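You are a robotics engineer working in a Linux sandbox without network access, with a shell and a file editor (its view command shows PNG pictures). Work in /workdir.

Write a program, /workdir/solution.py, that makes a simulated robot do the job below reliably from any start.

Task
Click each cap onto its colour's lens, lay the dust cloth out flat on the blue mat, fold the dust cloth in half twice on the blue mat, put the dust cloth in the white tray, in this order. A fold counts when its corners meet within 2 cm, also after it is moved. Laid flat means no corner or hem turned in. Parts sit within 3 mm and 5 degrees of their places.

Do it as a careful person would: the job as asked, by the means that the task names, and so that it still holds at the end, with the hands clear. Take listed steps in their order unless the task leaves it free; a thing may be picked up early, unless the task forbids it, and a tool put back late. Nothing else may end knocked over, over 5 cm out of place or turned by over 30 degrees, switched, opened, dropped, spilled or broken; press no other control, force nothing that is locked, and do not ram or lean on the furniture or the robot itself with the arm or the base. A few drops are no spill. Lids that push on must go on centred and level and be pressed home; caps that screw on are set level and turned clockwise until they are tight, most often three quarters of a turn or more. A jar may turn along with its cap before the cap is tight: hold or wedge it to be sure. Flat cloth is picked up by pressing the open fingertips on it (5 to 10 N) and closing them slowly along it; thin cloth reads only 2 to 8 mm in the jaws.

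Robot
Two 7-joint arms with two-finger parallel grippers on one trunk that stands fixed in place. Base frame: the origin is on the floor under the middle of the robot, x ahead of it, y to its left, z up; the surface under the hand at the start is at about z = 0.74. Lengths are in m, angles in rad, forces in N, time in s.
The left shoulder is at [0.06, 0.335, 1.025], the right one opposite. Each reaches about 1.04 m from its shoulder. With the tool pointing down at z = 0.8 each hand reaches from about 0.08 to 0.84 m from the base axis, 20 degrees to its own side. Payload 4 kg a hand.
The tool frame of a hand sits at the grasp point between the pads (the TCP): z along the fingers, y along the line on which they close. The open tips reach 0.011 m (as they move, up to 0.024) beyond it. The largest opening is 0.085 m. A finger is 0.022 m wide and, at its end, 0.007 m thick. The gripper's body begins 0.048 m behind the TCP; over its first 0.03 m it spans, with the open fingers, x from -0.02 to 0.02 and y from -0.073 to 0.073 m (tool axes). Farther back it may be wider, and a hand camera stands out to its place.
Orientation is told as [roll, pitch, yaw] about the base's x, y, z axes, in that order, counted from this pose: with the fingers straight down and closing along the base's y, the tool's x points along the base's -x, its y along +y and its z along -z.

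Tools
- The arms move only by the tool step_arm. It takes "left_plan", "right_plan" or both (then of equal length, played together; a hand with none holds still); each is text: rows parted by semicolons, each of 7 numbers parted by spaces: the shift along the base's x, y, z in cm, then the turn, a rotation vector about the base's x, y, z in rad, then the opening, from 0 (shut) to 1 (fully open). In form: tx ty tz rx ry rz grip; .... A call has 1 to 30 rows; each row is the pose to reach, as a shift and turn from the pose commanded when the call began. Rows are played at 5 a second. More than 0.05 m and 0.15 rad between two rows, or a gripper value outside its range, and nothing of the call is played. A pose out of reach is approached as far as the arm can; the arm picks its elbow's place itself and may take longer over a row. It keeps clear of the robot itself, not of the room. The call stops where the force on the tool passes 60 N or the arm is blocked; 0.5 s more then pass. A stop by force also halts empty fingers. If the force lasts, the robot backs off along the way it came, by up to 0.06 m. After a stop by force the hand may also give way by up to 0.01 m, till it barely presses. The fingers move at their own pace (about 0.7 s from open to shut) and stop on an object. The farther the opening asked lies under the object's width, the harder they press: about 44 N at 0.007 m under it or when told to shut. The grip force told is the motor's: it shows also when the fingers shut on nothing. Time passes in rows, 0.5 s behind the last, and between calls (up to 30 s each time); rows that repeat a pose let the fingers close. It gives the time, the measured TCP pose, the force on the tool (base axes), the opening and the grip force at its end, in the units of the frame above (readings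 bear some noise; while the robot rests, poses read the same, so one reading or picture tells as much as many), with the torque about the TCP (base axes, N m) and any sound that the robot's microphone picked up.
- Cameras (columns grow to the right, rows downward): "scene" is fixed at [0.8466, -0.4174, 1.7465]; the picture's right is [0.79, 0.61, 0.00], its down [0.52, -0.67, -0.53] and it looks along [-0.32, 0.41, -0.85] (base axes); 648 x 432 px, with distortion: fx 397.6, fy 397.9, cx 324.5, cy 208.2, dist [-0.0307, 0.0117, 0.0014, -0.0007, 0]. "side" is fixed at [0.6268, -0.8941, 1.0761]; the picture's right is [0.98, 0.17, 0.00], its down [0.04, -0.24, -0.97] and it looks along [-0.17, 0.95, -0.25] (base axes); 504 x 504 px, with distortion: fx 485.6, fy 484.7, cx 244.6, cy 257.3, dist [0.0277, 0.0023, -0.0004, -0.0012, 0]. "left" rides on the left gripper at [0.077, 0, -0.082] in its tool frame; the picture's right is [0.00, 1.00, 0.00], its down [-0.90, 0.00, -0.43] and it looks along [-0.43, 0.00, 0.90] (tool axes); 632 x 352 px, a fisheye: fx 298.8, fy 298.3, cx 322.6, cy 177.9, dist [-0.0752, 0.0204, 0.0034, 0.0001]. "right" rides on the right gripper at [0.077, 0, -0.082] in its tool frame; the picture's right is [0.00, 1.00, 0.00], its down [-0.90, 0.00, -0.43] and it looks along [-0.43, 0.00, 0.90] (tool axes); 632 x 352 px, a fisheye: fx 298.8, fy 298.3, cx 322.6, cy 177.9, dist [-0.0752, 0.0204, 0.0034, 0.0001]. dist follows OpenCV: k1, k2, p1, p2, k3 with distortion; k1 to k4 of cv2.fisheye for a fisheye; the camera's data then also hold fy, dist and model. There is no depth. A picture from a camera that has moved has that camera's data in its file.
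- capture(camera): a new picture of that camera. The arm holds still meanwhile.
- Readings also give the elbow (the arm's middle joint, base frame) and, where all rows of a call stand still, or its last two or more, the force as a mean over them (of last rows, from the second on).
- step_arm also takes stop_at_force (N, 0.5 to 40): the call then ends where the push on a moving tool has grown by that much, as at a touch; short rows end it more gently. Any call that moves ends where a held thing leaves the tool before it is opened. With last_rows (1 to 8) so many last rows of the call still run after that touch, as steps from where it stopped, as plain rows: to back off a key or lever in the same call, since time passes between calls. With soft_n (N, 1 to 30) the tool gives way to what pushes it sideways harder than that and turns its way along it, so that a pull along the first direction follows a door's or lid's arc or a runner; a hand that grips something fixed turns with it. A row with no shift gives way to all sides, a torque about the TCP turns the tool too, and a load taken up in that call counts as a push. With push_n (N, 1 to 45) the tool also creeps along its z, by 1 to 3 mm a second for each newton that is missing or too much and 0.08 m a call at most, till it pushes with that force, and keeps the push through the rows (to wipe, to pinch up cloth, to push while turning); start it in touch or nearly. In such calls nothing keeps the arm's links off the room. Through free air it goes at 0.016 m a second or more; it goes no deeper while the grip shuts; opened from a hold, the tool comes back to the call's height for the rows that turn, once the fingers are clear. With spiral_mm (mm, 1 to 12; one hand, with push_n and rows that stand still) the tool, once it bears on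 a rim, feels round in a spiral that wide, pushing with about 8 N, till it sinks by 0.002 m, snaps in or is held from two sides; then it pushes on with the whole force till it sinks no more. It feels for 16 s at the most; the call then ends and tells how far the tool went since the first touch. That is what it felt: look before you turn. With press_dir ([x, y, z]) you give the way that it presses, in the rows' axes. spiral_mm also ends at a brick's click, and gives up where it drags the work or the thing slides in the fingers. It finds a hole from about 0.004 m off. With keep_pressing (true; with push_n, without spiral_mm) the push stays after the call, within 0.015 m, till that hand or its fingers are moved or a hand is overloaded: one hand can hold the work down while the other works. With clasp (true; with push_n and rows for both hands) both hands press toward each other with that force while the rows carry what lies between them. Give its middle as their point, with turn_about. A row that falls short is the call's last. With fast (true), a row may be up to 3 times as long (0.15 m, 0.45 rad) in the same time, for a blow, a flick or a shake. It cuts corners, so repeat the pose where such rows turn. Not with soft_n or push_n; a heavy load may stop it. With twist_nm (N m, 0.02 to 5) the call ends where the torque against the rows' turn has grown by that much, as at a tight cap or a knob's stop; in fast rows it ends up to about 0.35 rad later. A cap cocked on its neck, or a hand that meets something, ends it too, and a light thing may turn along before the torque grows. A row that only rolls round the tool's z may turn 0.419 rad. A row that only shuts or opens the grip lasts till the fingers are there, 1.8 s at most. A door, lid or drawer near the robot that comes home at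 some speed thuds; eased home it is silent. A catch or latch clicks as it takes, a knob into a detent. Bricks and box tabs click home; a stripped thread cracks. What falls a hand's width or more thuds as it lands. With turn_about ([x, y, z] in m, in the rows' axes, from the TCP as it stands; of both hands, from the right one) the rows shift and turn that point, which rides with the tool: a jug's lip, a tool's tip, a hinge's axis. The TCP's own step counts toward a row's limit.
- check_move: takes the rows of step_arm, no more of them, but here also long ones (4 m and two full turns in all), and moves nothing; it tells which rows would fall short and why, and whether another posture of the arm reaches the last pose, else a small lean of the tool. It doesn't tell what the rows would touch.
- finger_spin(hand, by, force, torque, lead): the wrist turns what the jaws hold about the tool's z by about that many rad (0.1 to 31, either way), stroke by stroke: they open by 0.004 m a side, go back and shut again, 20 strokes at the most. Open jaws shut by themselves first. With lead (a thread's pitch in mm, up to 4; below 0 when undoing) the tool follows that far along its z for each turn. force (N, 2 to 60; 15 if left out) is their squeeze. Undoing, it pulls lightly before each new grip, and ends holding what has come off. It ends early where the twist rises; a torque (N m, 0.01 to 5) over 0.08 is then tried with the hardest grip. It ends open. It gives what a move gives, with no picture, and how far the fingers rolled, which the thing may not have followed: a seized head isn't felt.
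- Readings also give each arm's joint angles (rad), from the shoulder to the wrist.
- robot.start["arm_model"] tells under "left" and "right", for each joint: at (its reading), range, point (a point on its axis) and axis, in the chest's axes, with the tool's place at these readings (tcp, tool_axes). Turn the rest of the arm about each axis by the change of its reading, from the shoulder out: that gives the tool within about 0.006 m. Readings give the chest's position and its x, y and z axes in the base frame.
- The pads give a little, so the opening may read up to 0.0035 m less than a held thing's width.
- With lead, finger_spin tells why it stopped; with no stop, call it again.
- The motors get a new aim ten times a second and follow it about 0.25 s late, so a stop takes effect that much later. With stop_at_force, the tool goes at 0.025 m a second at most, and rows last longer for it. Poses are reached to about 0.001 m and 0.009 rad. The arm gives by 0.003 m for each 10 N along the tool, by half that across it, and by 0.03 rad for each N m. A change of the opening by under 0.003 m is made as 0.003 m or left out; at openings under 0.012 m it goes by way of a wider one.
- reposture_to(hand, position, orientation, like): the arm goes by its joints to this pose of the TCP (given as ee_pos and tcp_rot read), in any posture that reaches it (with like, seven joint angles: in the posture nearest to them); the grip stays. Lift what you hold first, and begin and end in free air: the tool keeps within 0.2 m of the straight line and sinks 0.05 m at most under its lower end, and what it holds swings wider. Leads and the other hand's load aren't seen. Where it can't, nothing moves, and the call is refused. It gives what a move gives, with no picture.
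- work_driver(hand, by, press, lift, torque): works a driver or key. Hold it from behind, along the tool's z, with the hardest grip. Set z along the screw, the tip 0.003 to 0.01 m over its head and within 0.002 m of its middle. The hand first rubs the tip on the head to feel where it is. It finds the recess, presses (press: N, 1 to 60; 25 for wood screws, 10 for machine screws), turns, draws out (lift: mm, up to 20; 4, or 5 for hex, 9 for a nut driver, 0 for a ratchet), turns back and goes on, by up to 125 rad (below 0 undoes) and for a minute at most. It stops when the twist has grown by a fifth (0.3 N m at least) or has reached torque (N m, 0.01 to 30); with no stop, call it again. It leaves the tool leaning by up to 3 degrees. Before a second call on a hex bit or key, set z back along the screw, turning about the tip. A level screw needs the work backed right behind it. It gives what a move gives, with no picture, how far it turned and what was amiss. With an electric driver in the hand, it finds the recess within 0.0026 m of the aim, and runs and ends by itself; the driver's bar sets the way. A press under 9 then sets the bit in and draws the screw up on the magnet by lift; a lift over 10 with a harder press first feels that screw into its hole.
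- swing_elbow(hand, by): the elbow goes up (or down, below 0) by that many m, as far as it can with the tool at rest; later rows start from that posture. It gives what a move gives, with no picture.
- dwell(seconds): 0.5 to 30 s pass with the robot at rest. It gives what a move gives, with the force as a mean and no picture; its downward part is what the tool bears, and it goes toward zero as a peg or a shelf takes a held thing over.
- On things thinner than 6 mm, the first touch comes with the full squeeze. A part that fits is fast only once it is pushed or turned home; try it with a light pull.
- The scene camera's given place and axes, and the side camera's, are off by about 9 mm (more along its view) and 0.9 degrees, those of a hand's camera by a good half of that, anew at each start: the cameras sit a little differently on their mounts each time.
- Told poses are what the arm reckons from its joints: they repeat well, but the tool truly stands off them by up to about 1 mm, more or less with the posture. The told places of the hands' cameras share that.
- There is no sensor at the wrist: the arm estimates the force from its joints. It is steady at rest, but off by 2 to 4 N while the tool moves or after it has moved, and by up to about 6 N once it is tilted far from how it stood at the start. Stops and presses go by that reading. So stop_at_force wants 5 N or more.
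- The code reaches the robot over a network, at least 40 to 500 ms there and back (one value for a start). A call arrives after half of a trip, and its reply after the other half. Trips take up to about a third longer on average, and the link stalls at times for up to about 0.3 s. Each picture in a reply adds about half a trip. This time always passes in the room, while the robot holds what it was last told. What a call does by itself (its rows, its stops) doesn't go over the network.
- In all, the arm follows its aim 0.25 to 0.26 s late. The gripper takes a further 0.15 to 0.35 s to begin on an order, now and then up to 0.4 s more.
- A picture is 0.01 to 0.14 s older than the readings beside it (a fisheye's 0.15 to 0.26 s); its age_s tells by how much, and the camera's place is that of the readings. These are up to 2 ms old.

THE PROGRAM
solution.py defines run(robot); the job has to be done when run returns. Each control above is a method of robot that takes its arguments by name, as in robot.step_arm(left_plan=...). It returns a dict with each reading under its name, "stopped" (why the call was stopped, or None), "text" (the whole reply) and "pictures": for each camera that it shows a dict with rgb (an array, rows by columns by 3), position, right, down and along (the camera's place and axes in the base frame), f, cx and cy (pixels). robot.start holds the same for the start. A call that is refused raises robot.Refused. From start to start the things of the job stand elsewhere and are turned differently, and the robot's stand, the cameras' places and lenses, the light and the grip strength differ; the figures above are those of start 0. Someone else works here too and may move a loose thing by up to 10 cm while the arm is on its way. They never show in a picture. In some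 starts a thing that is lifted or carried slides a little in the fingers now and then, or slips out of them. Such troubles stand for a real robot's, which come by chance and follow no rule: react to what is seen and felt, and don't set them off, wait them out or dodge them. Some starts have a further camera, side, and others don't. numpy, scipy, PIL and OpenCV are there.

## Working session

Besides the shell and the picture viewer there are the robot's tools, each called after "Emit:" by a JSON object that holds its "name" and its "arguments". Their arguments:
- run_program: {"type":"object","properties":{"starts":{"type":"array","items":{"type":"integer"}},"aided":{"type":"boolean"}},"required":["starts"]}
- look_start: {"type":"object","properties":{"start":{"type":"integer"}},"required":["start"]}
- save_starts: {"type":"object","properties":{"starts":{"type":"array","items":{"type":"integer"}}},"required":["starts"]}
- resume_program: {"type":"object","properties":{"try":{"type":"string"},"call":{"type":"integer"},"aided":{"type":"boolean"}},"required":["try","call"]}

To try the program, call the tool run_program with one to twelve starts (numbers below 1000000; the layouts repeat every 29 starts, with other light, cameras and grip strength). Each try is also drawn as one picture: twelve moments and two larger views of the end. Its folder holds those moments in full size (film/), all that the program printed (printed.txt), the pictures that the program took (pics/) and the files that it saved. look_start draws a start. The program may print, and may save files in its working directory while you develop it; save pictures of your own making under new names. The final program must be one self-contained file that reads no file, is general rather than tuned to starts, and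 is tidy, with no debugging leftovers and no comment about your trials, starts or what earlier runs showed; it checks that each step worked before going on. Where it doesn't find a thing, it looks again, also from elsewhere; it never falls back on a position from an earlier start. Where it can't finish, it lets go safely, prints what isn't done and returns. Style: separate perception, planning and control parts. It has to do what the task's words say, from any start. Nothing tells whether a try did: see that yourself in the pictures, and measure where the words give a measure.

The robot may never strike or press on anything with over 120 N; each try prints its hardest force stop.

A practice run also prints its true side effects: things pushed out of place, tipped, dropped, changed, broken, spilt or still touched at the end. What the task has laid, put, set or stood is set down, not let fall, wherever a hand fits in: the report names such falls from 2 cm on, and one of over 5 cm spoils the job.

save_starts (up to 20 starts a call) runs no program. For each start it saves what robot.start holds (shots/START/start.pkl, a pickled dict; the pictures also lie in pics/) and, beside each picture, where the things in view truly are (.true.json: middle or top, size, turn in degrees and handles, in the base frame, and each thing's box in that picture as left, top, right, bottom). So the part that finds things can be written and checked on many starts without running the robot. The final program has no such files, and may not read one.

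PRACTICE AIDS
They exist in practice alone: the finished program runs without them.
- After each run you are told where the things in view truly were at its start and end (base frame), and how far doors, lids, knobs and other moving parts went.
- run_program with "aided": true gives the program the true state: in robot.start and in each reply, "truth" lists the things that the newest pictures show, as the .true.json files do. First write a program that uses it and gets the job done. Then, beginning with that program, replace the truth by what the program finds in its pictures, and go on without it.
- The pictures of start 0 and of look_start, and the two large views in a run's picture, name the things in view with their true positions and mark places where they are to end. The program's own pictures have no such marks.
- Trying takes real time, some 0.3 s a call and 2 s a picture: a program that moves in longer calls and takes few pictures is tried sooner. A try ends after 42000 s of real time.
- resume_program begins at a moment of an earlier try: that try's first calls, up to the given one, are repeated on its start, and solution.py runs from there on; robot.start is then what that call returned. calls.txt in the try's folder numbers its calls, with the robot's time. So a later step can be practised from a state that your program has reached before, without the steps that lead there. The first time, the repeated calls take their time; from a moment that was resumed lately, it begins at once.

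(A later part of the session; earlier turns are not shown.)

Emit:
{"name": "run_program", "arguments": {"starts": [1040,1048,1049,1050,1051,1052,1053,1054,1055,1056,1057,1058]}}

```text
start 1040: the program ran to its end; ended at 480 s after 264 calls; force stops 0; side effects: none; picture: runs/208_start1040/film.png
truly, at the start (base frame, m): purple lens cap middle [0.623, -0.453, 0.746], turned 176.0 degrees; red lens cap middle [0.569, -0.445, 0.746], turned 24.0 degrees; yellow lens cap middle [0.502, -0.459, 0.746], turned -93.0 degrees; green lens cap middle [0.691, -0.459, 0.746], turned -123.0 degrees; blue lens cap middle [0.493, -0.573, 0.746], turned -101.0 degrees; dust cloth middle [0.714, -0.074, 0.751], its own corners [[0.606, -0.287, 0.743], [0.75, -0.205, 0.743], [0.829, 0.131, 0.761], [0.701, 0.053, 0.743]], 39% lying open; blue mat top [0.675, -0.06, 0.742], turned -90.0 degrees; white tray top [0.684, 0.352, 0.744], turned -89.0 degrees; chamber cover middle [0.58, -0.62, 0.757], turned -90.0 degrees; scrap tray middle [0.72, -0.62, 0.751], turned -90.0 degrees; microscope leaflet middle [0.901, -0.54, 0.873], turned 90.0 degrees
truly, at the end (base frame, m): purple lens cap middle [0.503, -0.37, 0.776], turned -168.0 degrees; red lens cap middle [0.555, -0.37, 0.782], turned 47.0 degrees; yellow lens cap middle [0.611, -0.37, 0.79], turned -146.0 degrees; green lens cap middle [0.67, -0.37, 0.778], turned -135.0 degrees; blue lens cap middle [0.733, -0.37, 0.786], turned -21.0 degrees; dust cloth middle [0.678, 0.349, 0.749], its own corners [[0.576, 0.414, 0.746], [0.579, 0.418, 0.748], [0.581, 0.41, 0.75], [0.581, 0.414, 0.745]], 27% lying open; blue mat top [0.675, -0.06, 0.742], turned -90.0 degrees; white tray top [0.684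, 0.352, 0.744], turned -89.0 degrees; white tray middle [0.684, 0.352, 0.755], turned -89.0 degrees; chamber cover middle [0.58, -0.62, 0.757], turned -90.0 degrees; scrap tray middle [0.72, -0.62, 0.751], turned -90.0 degrees
Done: the lenses are capped and the folded cloth is in the tray.

start 1048: the program ran to its end; ended at 551 s after 339 calls; force stops 0; side effects: none; picture: runs/208_start1048/film.png
truly, at the start (base frame, m): purple lens cap middle [0.671, -0.426, 0.746], turned -11.0 degrees; red lens cap middle [0.643, -0.478, 0.746], turned -110.0 degrees; yellow lens cap middle [0.497, -0.482, 0.746], turned 124.0 degrees; green lens cap middle [0.738, -0.486, 0.746], turned -13.0 degrees; blue lens cap middle [0.562, -0.482, 0.746], turned -177.0 degrees; dust cloth middle [0.682, -0.032, 0.751], its own corners [[0.506, -0.194, 0.743], [0.668, -0.167, 0.743], [0.862, 0.118, 0.761], [0.715, 0.091, 0.743]], 39% lying open; blue mat top [0.675, -0.06, 0.742], turned -90.0 degrees; white tray top [0.59, 0.328, 0.744], turned -94.0 degrees; chamber cover middle [0.58, -0.62, 0.757], turned -90.0 degrees; scrap tray middle [0.72, -0.62, 0.751], turned -90.0 degrees; microscope leaflet middle [0.901, -0.54, 0.873], turned 90.0 degrees
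truly, at the end (base frame, m): purple lens cap middle [0.503, -0.37, 0.776], turned -10.0 degrees; red lens cap middle [0.555, -0.37, 0.782], turned -138.0 degrees; yellow lens cap middle [0.611, -0.37, 0.79], turned 143.0 degrees; green lens cap middle [0.67, -0.37, 0.778], turned 27.0 degrees; blue lens cap middle [0.733, -0.37, 0.786], turned -138.0 degrees; dust cloth middle [0.586, 0.33, 0.75], its own corners [[0.485, 0.396, 0.746], [0.489, 0.397, 0.749], [0.488, 0.391, 0.75], [0.49, 0.393, 0.745]], 27% lying open; blue mat top [0.675, -0.06, 0.742], turned -90.0 degrees; white tray top [0.59, 0.328, 0.744], turned -94.0 degrees; white tray middle [0.59, 0.328, 0.755], turned -94.0 degrees; chamber cover middle [0.58, -0.62, 0.757], turned -90.0 degrees; scrap tray middle [0.72, -0.62, 0.751], turned -90.0 degrees
red cap: it has slid in the fingers
yellow cap: it was not between the fingers
cloth: the fingers missed the middle of an edge
Done: the lenses are capped and the folded cloth is in the tray.

start 1049: the program ran to its end; ended at 450 s after 257 calls; force stops 0; side effects: none; picture: runs/208_start1049/film.png
truly, at the start (base frame, m): purple lens cap middle [0.689, -0.5, 0.746], turned -97.0 degrees; red lens cap middle [0.638, -0.474, 0.746], turned -36.0 degrees; yellow lens cap middle [0.476, -0.456, 0.746], turned 136.0 degrees; green lens cap middle [0.747, -0.465, 0.746], turned 13.0 degrees; blue lens cap middle [0.55, -0.464, 0.746], turned -94.0 degrees; dust cloth middle [0.68, -0.08, 0.751], its own corners [[0.527, -0.262, 0.743], [0.684, -0.214, 0.743], [0.839, 0.092, 0.763], [0.696, 0.047, 0.743]], 39% lying open; blue mat top [0.675, -0.06, 0.742], turned -90.0 degrees; white tray top [0.597, 0.33, 0.744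], turned -93.0 degrees; chamber cover middle [0.58, -0.62, 0.757], turned -90.0 degrees; white tray middle [0.597, 0.33, 0.755], turned -93.0 degrees
truly, at the end (base frame, m): purple lens cap middle [0.503, -0.37, 0.776], turned -73.0 degrees; red lens cap middle [0.555, -0.37, 0.782], turned -15.0 degrees; yellow lens cap middle [0.611, -0.37, 0.79], turned 89.0 degrees; green lens cap middle [0.67, -0.37, 0.778], turned 35.0 degrees; blue lens cap middle [0.733, -0.37, 0.786], turned -71.0 degrees; dust cloth middle [0.589, 0.329, 0.748], its own corners [[0.493, 0.398, 0.746], [0.493, 0.402, 0.75], [0.495, 0.394, 0.752], [0.497, 0.4, 0.745]], 26% lying open; blue mat top [0.675, -0.06, 0.742], turned -90.0 degrees; white tray top [0.597, 0.33, 0.744], turned -93.0 degrees; white tray middle [0.597, 0.33, 0.755], turned -93.0 degrees; chamber cover middle [0.58, -0.62, 0.757], turned -90.0 degrees; scrap tray middle [0.72, -0.62, 0.751], turned -90.0 degrees
Done: the lenses are capped and the folded cloth is in the tray.

start 1050: the program ran to its end; ended at 471 s after 269 calls; force stops 0; side effects: none; picture: runs/208_start1050/film.png
truly, at the start (base frame, m): purple lens cap middle [0.639, -0.476, 0.746], turned -38.0 degrees; red lens cap middle [0.642, -0.535, 0.746], turned 106.0 degrees; yellow lens cap middle [0.476, -0.527, 0.746], turned -172.0 degrees; green lens cap middle [0.753, -0.498, 0.746], turned -91.0 degrees; blue lens cap middle [0.537, -0.498, 0.746], turned -89.0 degrees; dust cloth middle [0.678, -0.07, 0.751], its own corners [[0.54, -0.264, 0.743], [0.694, -0.205, 0.743], [0.821, 0.115, 0.762], [0.683, 0.057, 0.743]], 39% lying open; blue mat top [0.675, -0.11, 0.742], turned -90.0 degrees; white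 tray top [0.72, 0.288, 0.744], turned -89.0 degrees; chamber cover middle [0.58, -0.67, 0.757], turned -90.0 degrees; scrap tray middle [0.72, -0.67, 0.751], turned -90.0 degrees; white tray middle [0.72, 0.288, 0.755], turned -89.0 degrees
truly, at the end (base frame, m): purple lens cap middle [0.503, -0.42, 0.776], turned -44.0 degrees; red lens cap middle [0.555, -0.42, 0.782], turned 80.0 degrees; yellow lens cap middle [0.611, -0.42, 0.79], turned -173.0 degrees; green lens cap middle [0.67, -0.42, 0.778], turned -74.0 degrees; blue lens cap middle [0.733, -0.42, 0.786], turned -65.0 degrees; dust cloth middle [0.715, 0.289, 0.748], its own corners [[0.61, 0.346, 0.746], [0.612, 0.347, 0.75], [0.615, 0.34, 0.752], [0.614, 0.348, 0.745]], 27% lying open; blue mat top [0.675, -0.11, 0.742], turned -90.0 degrees; white tray top [0.72, 0.288, 0.744], turned -89.0 degrees; white tray middle [0.72, 0.288, 0.755], turned -89.0 degrees; chamber cover middle [0.58, -0.67, 0.757], turned -90.0 degrees; scrap tray middle [0.72, -0.67, 0.751], turned -90.0 degrees
Done: the lenses are capped and the folded cloth is in the tray.

start 1051: the program ran to its end; ended at 6225 s after 2712 calls; force stops 0; side effects: none; picture: runs/208_start1051/film.png
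truly, at the start (base frame, m): purple lens cap middle [0.68, -0.535, 0.746], turned -69.0 degrees; red lens cap middle [0.608, -0.531, 0.746], turned 180.0 degrees; yellow lens cap middle [0.454, -0.494, 0.746], turned 151.0 degrees; green lens cap middle [0.766, -0.503, 0.746], turned -88.0 degrees; blue lens cap middle [0.524, -0.535, 0.746], turned -81.0 degrees; dust cloth middle [0.64, -0.094, 0.751], its own corners [[0.561, -0.318, 0.743], [0.692, -0.219, 0.743], [0.725, 0.125, 0.762], [0.61, 0.031, 0.743]], 39% lying open; blue mat top [0.675, -0.11, 0.742], turned -90.0 degrees; white tray top [0.675, 0.291, 0.744], turned -87.0 degrees; chamber cover middle [0.58, -0.67, 0.757], turned -90.0 degrees
truly, at the end (base frame, m): purple lens cap middle [0.503, -0.42, 0.776], turned -52.0 degrees; red lens cap middle [0.555, -0.42, 0.782], turned -166.0 degrees; yellow lens cap middle [0.611, -0.42, 0.79], turned 174.0 degrees; green lens cap middle [0.67, -0.42, 0.778], turned -83.0 degrees; blue lens cap middle [0.733, -0.42, 0.786], turned -19.0 degrees; dust cloth middle [0.667, -0.151, 0.757], its own corners [[0.704, -0.047, 0.747], [0.631, -0.23, 0.754], [0.666, -0.179, 0.746], [0.617, -0.031, 0.757]], 33% lying open; blue mat top [0.675, -0.11, 0.742], turned -90.0 degrees; white tray top [0.671, 0.316, 0.744], turned -86.0 degrees; white tray middle [0.671, 0.316, 0.755], turned -86.0 degrees; microscope leaflet middle [0.901, -0.59, 0.873], turned 90.0 degrees; yellow patch plug middle [1.137, -0.243, 0.746], turned 90.0 degrees; yellow patch plug middle [1.137, -0.203, 0.746], turned 90.0 degrees; white patch plug middle [1.137, -0.165, 0.746], turned 90.0 degrees; white patch plug middle [1.137, -0.125, 0.746], turned 90.0 degrees; eyepiece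 cover middle [1.075, -0.53, 0.746], turned 90.0 degrees; red patch plug middle [1.137, -0.087, 0.746], turned 90.0 degrees
cloth: the first fold is askew
cloth: a corner is not where it was
cloth: a corner is not where it was
cloth: the hands would meet
cloth: the hands would meet
cloth: it does not lie flat
cloth: it does not lie flat
cloth: the fingers got no hold of a corner
cloth: the fingers got no hold of a corner
cloth: it does not lie flat
cloth: it has left the fingers
cloth: an arm could not go on
cloth: it does not lie flat
cloth: a corner is not where it was
cloth: it has left the fingers
cloth: the hands would meet
Not done: folding the cloth, putting the cloth in the tray.

start 1052: the program ran to its end; ended at 386 s after 258 calls; force stops 0; side effects: none; picture: runs/208_start1052/film.png
truly, at the start (base frame, m): purple lens cap middle [0.692, -0.31, 0.746], turned 9.0 degrees; red lens cap middle [0.477, -0.403, 0.746], turned -41.0 degrees; yellow lens cap middle [0.51, -0.294, 0.746], turned -5.0 degrees; green lens cap middle [0.762, -0.327, 0.746], turned 72.0 degrees; blue lens cap middle [0.573, -0.312, 0.746], turned -97.0 degrees; dust cloth middle [0.673, 0.112, 0.751], its own corners [[0.528, -0.075, 0.743], [0.683, -0.023, 0.743], [0.826, 0.291, 0.76], [0.685, 0.24, 0.743]], 39% lying open; blue mat top [0.675, 0.09, 0.742], turned -90.0 degrees; white tray top [0.592, 0.49, 0.744], turned -88.0 degrees; chamber cover middle [0.58, -0.47, 0.757], turned -90.0 degrees; scrap tray middle [0.72, -0.47, 0.751], turned -90.0 degrees
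truly, at the end (base frame, m): purple lens cap middle [0.503, -0.22, 0.776], turned 3.0 degrees; red lens cap middle [0.555, -0.22, 0.782], turned -58.0 degrees; yellow lens cap middle [0.611, -0.22, 0.79], turned -51.0 degrees; green lens cap middle [0.67, -0.22, 0.778], turned 78.0 degrees; blue lens cap middle [0.733, -0.22, 0.786], turned -64.0 degrees; dust cloth middle [0.588, 0.486, 0.749], its own corners [[0.48, 0.536, 0.746], [0.479, 0.541, 0.753], [0.484, 0.538, 0.754], [0.486, 0.534, 0.745]], 27% lying open; blue mat top [0.675, 0.09, 0.742], turned -90.0 degrees; white tray top [0.592, 0.49, 0.744], turned -88.0 degrees; chamber cover middle [0.58, -0.47, 0.757], turned -90.0 degrees; white tray middle [0.592, 0.49, 0.755], turned -88.0 degrees; scrap tray middle [0.72, -0.47, 0.751], turned -90.0 degrees
Done: the lenses are capped and the folded cloth is in the tray.

start 1053: the program ran to its end; ended at 4114 s after 2126 calls; force stops 0; side effects: none; picture: runs/208_start1053/film.png
truly, at the start (base frame, m): purple lens cap middle [0.485, -0.581, 0.746], turned -110.0 degrees; red lens cap middle [0.679, -0.479, 0.746], turned 103.0 degrees; yellow lens cap middle [0.658, -0.418, 0.746], turned -49.0 degrees; green lens cap middle [0.75, -0.443, 0.746], turned 30.0 degrees; blue lens cap middle [0.543, -0.479, 0.746], turned -11.0 degrees; dust cloth middle [0.638, -0.034, 0.751], its own corners [[0.515, -0.236, 0.743], [0.662, -0.167, 0.743], [0.77, 0.16, 0.762], [0.636, 0.094, 0.743]], 39% lying open; blue mat top [0.675, -0.06, 0.742], turned -90.0 degrees; white tray top [0.581, 0.329, 0.744], turned -91.0 degrees; chamber cover middle [0.58, -0.62, 0.757], turned -90.0 degrees; scrap tray middle [0.72, -0.62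, 0.751], turned -90.0 degrees
truly, at the end (base frame, m): purple lens cap middle [0.503, -0.37, 0.776], turned -52.0 degrees; red lens cap middle [0.555, -0.37, 0.782], turned 131.0 degrees; yellow lens cap middle [0.611, -0.37, 0.79], turned -36.0 degrees; green lens cap middle [0.67, -0.37, 0.778], turned 35.0 degrees; blue lens cap middle [0.733, -0.37, 0.786], turned 75.0 degrees; dust cloth middle [0.527, 0.033, 0.752], its own corners [[0.622, 0.216, 0.741], [0.555, 0.188, 0.743], [0.559, -0.155, 0.743], [0.482, -0.077, 0.743]], 43% lying open; blue mat top [0.675, -0.06, 0.742], turned -90.0 degrees; white tray top [0.581, 0.329, 0.744], turned -91.0 degrees; white tray middle [0.581, 0.329, 0.755], turned -91.0 degrees; chamber cover middle [0.58, -0.62, 0.757], turned -90.0 degrees; scrap tray middle [0.72, -0.62, 0.751], turned -90.0 degrees
cloth: the first fold is askew
cloth: it has left the fingers
cloth: it has been moved
cloth: the fingers closed on nothing
cloth: a corner is not where it was
cloth: a corner is not where it was
cloth: the hands would meet
cloth: it does not lie flat
cloth: the hands would meet
cloth: the hands would meet
cloth: it has been moved
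cloth: a corner is not where it was
cloth: the hands would meet
cloth: a corner is not where it was
cloth: a corner is not where it was
cloth: the hands would meet
Not done: folding the cloth, putting the cloth in the tray.

start 1054: the program ran to its end; ended at 549 s after 267 calls; force stops 0; side effects: none; picture: runs/208_start1054/film.png
truly, at the start (base frame, m): purple lens cap middle [0.492, -0.493, 0.746], turned 87.0 degrees; red lens cap middle [0.463, -0.393, 0.746], turned 129.0 degrees; yellow lens cap middle [0.538, -0.421, 0.746], turned -98.0 degrees; green lens cap middle [0.746, -0.416, 0.746], turned -86.0 degrees; blue lens cap middle [0.662, -0.394, 0.746], turned -164.0 degrees; dust cloth middle [0.634, 0.02, 0.751], its own corners [[0.554, -0.204, 0.743], [0.687, -0.106, 0.743], [0.722, 0.237, 0.761], [0.605, 0.144, 0.743]], 39% lying open; blue mat top [0.675, -0.01, 0.742], turned -90.0 degrees; white tray top [0.602, 0.39, 0.744], turned -89.0 degrees; chamber cover middle [0.58, -0.57, 0.757], turned -90.0 degrees; scrap tray middle [0.72, -0.57, 0.751], turned -90.0 degrees
truly, at the end (base frame, m): purple lens cap middle [0.503, -0.32, 0.776], turned 73.0 degrees; red lens cap middle [0.555, -0.32, 0.782], turned 120.0 degrees; yellow lens cap middle [0.611, -0.32, 0.79], turned -106.0 degrees; green lens cap middle [0.67, -0.32, 0.778], turned -98.0 degrees; blue lens cap middle [0.733, -0.32, 0.786], turned -153.0 degrees; dust cloth middle [0.598, 0.393, 0.749], its own corners [[0.495, 0.453, 0.746], [0.497, 0.454, 0.75], [0.498, 0.448, 0.752], [0.499, 0.452, 0.745]], 27% lying open; blue mat top [0.675, -0.01, 0.742], turned -90.0 degrees; white tray top [0.601, 0.39, 0.744], turned -89.0 degrees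; chamber cover middle [0.58, -0.57, 0.757], turned -90.0 degrees; white tray middle [0.601, 0.39, 0.755], turned -89.0 degrees; scrap tray middle [0.72, -0.57, 0.751], turned -90.0 degrees
Done: the lenses are capped and the folded cloth is in the tray.

start 1055: the program ran to its end; ended at 460 s after 266 calls; force stops 0; side effects: none; picture: runs/208_start1055/film.png
truly, at the start (base frame, m): purple lens cap middle [0.668, -0.382, 0.746], turned -58.0 degrees; red lens cap middle [0.583, -0.361, 0.746], turned -135.0 degrees; yellow lens cap middle [0.457, -0.303, 0.746], turned 86.0 degrees; green lens cap middle [0.515, -0.344, 0.746], turned 5.0 degrees; blue lens cap middle [0.478, -0.424, 0.746], turned -132.0 degrees; dust cloth middle [0.643, 0.032, 0.751], its own corners [[0.534, -0.18, 0.743], [0.676, -0.097, 0.743], [0.76, 0.236, 0.761], [0.631, 0.159, 0.743]], 38% lying open; blue mat top [0.675, 0.04, 0.742], turned -90.0 degrees; white tray top [0.603, 0.418, 0.744], turned -91.0 degrees; chamber cover middle [0.58, -0.52, 0.757], turned -90.0 degrees; white tray middle [0.603, 0.418, 0.755], turned -91.0 degrees; scrap tray middle [0.72, -0.52, 0.751], turned -90.0 degrees
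truly, at the end (base frame, m): purple lens cap middle [0.503, -0.27, 0.776], turned -65.0 degrees; red lens cap middle [0.555, -0.27, 0.782], turned -129.0 degrees; yellow lens cap middle [0.611, -0.27, 0.79], turned 111.0 degrees; green lens cap middle [0.67, -0.27, 0.778], turned 18.0 degrees; blue lens cap middle [0.733, -0.27, 0.786], turned -34.0 degrees; dust cloth middle [0.598, 0.415, 0.748], its own corners [[0.495, 0.48, 0.745], [0.498, 0.481, 0.748], [0.499, 0.474, 0.752], [0.504, 0.482, 0.745]], 27% lying open; blue mat top [0.675, 0.04, 0.742], turned -90.0 degrees; white tray top [0.603, 0.418, 0.744], turned -91.0 degrees; chamber cover middle [0.58, -0.52, 0.757], turned -90.0 degrees; white tray middle [0.603, 0.418, 0.755], turned -91.0 degrees; scrap tray middle [0.72, -0.52, 0.751], turned -90.0 degrees
yellow cap: it was not between the fingers
Done: the lenses are capped and the folded cloth is in the tray.

start 1056: the program ran to its end; ended at 678 s after 389 calls; force stops 0; side effects: none; picture: runs/208_start1056/film.png
truly, at the start (base frame, m): purple lens cap middle [0.64, -0.492, 0.746], turned 77.0 degrees; red lens cap middle [0.678, -0.404, 0.746], turned 83.0 degrees; yellow lens cap middle [0.484, -0.451, 0.746], turned 12.0 degrees; green lens cap middle [0.744, -0.415, 0.746], turned -23.0 degrees; blue lens cap middle [0.585, -0.412, 0.746], turned -113.0 degrees; dust cloth middle [0.727, -0.045, 0.751], its own corners [[0.62, -0.258, 0.743], [0.764, -0.175, 0.743], [0.842, 0.159, 0.762], [0.714, 0.082, 0.743]], 39% lying open; blue mat top [0.675, -0.01, 0.742], turned -90.0 degrees; white tray top [0.64, 0.403, 0.744], turned -91.0 degrees; chamber cover middle [0.58, -0.57, 0.757], turned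 -90.0 degrees; scrap tray middle [0.72, -0.57, 0.751], turned -90.0 degrees
truly, at the end (base frame, m): purple lens cap middle [0.503, -0.32, 0.776], turned 94.0 degrees; red lens cap middle [0.555, -0.32, 0.782], turned 100.0 degrees; yellow lens cap middle [0.611, -0.32, 0.79], turned -17.0 degrees; green lens cap middle [0.67, -0.32, 0.778], turned -20.0 degrees; blue lens cap middle [0.733, -0.32, 0.786], turned -92.0 degrees; dust cloth middle [0.629, 0.397, 0.751], its own corners [[0.533, 0.469, 0.747], [0.534, 0.453, 0.751], [0.534, 0.466, 0.751], [0.535, 0.464, 0.748]], 27% lying open; blue mat top [0.675, -0.01, 0.742], turned -90.0 degrees; white tray top [0.64, 0.403, 0.744], turned -91.0 degrees; white tray middle [0.64, 0.403, 0.755], turned -91.0 degrees; chamber cover middle [0.58, -0.57, 0.757], turned -90.0 degrees; scrap tray middle [0.72, -0.57, 0.751], turned -90.0 degrees
cloth: the first fold is askew
cloth: a corner is not where it was
Done: the lenses are capped and the folded cloth is in the tray.

start 1057: the program ran to its end; ended at 458 s after 260 calls; force stops 0; side effects: none; picture: runs/208_start1057/film.png
truly, at the start (base frame, m): purple lens cap middle [0.667, -0.4, 0.746], turned -1.0 degrees; red lens cap middle [0.607, -0.423, 0.746], turned -87.0 degrees; yellow lens cap middle [0.455, -0.392, 0.746], turned -18.0 degrees; green lens cap middle [0.742, -0.405, 0.746], turned -67.0 degrees; blue lens cap middle [0.541, -0.421, 0.746], turned 109.0 degrees; dust cloth middle [0.655, 0.016, 0.751], its own corners [[0.489, -0.154, 0.743], [0.65, -0.119, 0.743], [0.825, 0.176, 0.761], [0.682, 0.14, 0.743]], 39% lying open; blue mat top [0.675, -0.01, 0.742], turned -90.0 degrees; white tray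 top [0.646, 0.384, 0.744], turned -96.0 degrees; chamber cover middle [0.58, -0.57, 0.757], turned -90.0 degrees; scrap tray middle [0.72, -0.57, 0.751], turned -90.0 degrees
truly, at the end (base frame, m): purple lens cap middle [0.503, -0.32, 0.776], turned 11.0 degrees; red lens cap middle [0.555, -0.32, 0.782], turned -71.0 degrees; yellow lens cap middle [0.611, -0.32, 0.79], turned -36.0 degrees; green lens cap middle [0.67, -0.32, 0.778], turned -50.0 degrees; blue lens cap middle [0.733, -0.32, 0.786], turned 137.0 degrees; dust cloth middle [0.639, 0.388, 0.749], its own corners [[0.547, 0.462, 0.746], [0.549, 0.463, 0.75], [0.547, 0.457, 0.752], [0.55, 0.459, 0.745]], 27% lying open; blue mat top [0.675, -0.01, 0.742], turned -90.0 degrees; white tray top [0.646, 0.384, 0.744], turned -96.0 degrees; white tray middle [0.646, 0.384, 0.755], turned -96.0 degrees; chamber cover middle [0.58, -0.57, 0.757], turned -90.0 degrees; scrap tray middle [0.72, -0.57, 0.751], turned -90.0 degrees
Done: the lenses are capped and the folded cloth is in the tray.

start 1058: the program ran to its end; ended at 532 s after 282 calls; force stops 0; side effects: none; picture: runs/208_start1058/film.png
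truly, at the start (base frame, m): purple lens cap middle [0.658, -0.553, 0.746], turned -27.0 degrees; red lens cap middle [0.624, -0.489, 0.746], turned -94.0 degrees; yellow lens cap middle [0.485, -0.549, 0.746], turned 66.0 degrees; green lens cap middle [0.723, -0.531, 0.746], turned 39.0 degrees; blue lens cap middle [0.567, -0.509, 0.746], turned -86.0 degrees; dust cloth middle [0.622, -0.125, 0.751], its own corners [[0.536, -0.346, 0.743], [0.671, -0.251, 0.743], [0.716, 0.092, 0.761], [0.597, 0.001, 0.743]], 39% lying open; blue mat top [0.675, -0.11, 0.742], turned -90.0 degrees; white tray top [0.654, 0.273, 0.744], turned -86.0 degrees
truly, at the end (base frame, m): purple lens cap middle [0.503, -0.42, 0.776], turned -56.0 degrees; red lens cap middle [0.555, -0.42, 0.782], turned -100.0 degrees; yellow lens cap middle [0.611, -0.42, 0.79], turned 55.0 degrees; green lens cap middle [0.67, -0.42, 0.778], turned -1.0 degrees; blue lens cap middle [0.733, -0.42, 0.786], turned 11.0 degrees; dust cloth middle [0.648, 0.277, 0.749], its own corners [[0.542, 0.331, 0.746], [0.543, 0.331, 0.749], [0.543, 0.324, 0.751], [0.545, 0.332, 0.745]], 26% lying open; blue mat top [0.675, -0.11, 0.742], turned -90.0 degrees; white tray top [0.654, 0.273, 0.744], turned -86.0 degrees; white tray middle [0.654, 0.273, 0.755], turned -86.0 degrees; chamber cover middle [0.58, -0.67, 0.757], turned -90.0 degrees; scrap tray middle [0.72, -0.67, 0.751], turned -90.0 degrees
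Done: the lenses are capped and the folded cloth is in the tray.
```

```bash
cd /workdir && for s in 1051 1053 1056 1050; do echo "== $s"; python3 - <<E
L=[l.split() for l in open('runs/208_start$s/calls.txt') if l.split() and l.split()[0].isdigit()]
import glob
print(' '.join(f.split('/')[-1][:-4].replace('_left','L').replace('_right','R') for f in sorted(glob.glob('runs/208_start$s/pics/*.png'),key=lambda f:int(f.split('/')[-1].split('_')[0]))[36:62]))
E
done; diff src_bak_188/30_arms.py src/30_arms.py; diff src_bak_188/50_clothjob.py src/50_clothjob.py; diff src_bak_188/20_kin.py src/20_kin.py
```

```text
== 1051
184L 185R 188R 193R 199L 204L 217L 218R 226L 228R 232L 233R 238L 239R 246R 255L 256R 262R 270L 271R 275R 279R 288R 292R 299L 303L
== 1053
174R 177R 181R 189R 200R 205L 206R 209R 213R 220L 224L 233L 237L 250L 251R 260L 261R 265L 266R 271L 272R 279R 288L 289R 295R 303L
== 1056
181L 182R 185R 189R 196L 200L 213L 214R 223L 224R 228L 229R 234L 235R 243R 252L 253R 258R 266L 267R 270R 275R 283R 287R 294L 303L
== 1050
190R 194L 195R 199R 203R 210L 214L 227L 228R 237L 238R 242L 243R 248L 249R 257R 266L 267R 270L 271R 279L 280R 284L 289L 298L 306L
17c17
<         self.snaps = 0
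---
>         self.snaps = self.pops = 0
37,38c37,39
<         self.snaps += any(line.startswith("heard") and ("snap" in line or "click" in line)
<                           for line in reading["text"].splitlines())
---
>         heard = " ".join(line for line in reading["text"].splitlines() if line.startswith("heard"))
>         self.snaps += "snap" in heard or "click" in heard
>         self.pops += "pop" in heard
65,68c66,67
<         first = 0
<         while True:
<             part = {hand: poses[first:first + 30] for hand, poses in rows.items()}
<             stopped = self.send(part, options)
---
>         for _ in range(20):
>             stopped = self.send({hand: poses[:30] for hand, poses in rows.items()}, options)
70,72c69,73
<             played = int(last_row[1]) if last_row else min(30, count - first)
<             self.grip.update({hand: poses[played - 1].grip for hand, poses in part.items()})
<             missed = max(np.linalg.norm(self.pose(hand).p - poses[played - 1].p) for hand, poses in part.items())
---
>             played = int(last_row[1]) if last_row else min(30, count)
>             rows, count = {hand: poses[played - 1:] for hand, poses in rows.items()}, count - played + 1
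>             self.grip.update({hand: poses[0].grip for hand, poses in rows.items()})
>             missed = max(np.linalg.norm(self.pose(hand).p - poses[0].p) for hand, poses in rows.items())
>             if "left the tool" in stopped: log("  LEFT", played, count, missed, stopped[:90])  # DEV
74,75c75,76
<                 raise Trouble("an arm could not go on")
<             if first + played == count or stopped and "left the tool" not in stopped:
---
>                 break
>             if count == 1 or stopped and "left the tool" not in stopped:
77c78
<             first += max(played - 1, 1)
---
>         raise Trouble("an arm could not go on")
197c197,198
<         self.arms.play({hand: [between(nip_pose(start, 0.004), nip_pose(end, 0.004), share) for share in (0, 0, *np.linspace(0, 1, 11))]
---
>         shares = (0, 0, *np.linspace(0, 1, 11))
>         self.arms.play({hand: [between(nip_pose(start, 0.004), nip_pose(end, 0.004), share) for share in shares]
101,102c101,102
< def winding(hand, pose):
<     """How far a pose rolls the wrist from its stop (0 to 2 pi), where the camera faces the raised elbow."""
---
> def forearm(hand, pose):
>     """The way from the raised elbow to the wrist."""
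108c108,114
<     return -azimuth((elbow - wrist) @ pose.R) % (2 * np.pi)
---
>     return unit(wrist - elbow)
> 
> 
> def winding(hand, pose):
>     """How far a pose rolls the wrist from its stop (0 to 2 pi), where the camera faces the elbow."""
>     return -azimuth(-forearm(hand, pose) @ pose.R) % (2 * np.pi)
> 
109a116,120
> def wrist_bend(hand, pose):
>     """How far the fingers point down from the forearm's line; near 0 the wrist flips over."""
>     way = forearm(hand, pose)
>     plane = np.array([-UP, unit(point(way, 0))])
>     return azimuth(plane @ way) - azimuth(plane @ pose.R[:, 2])
```

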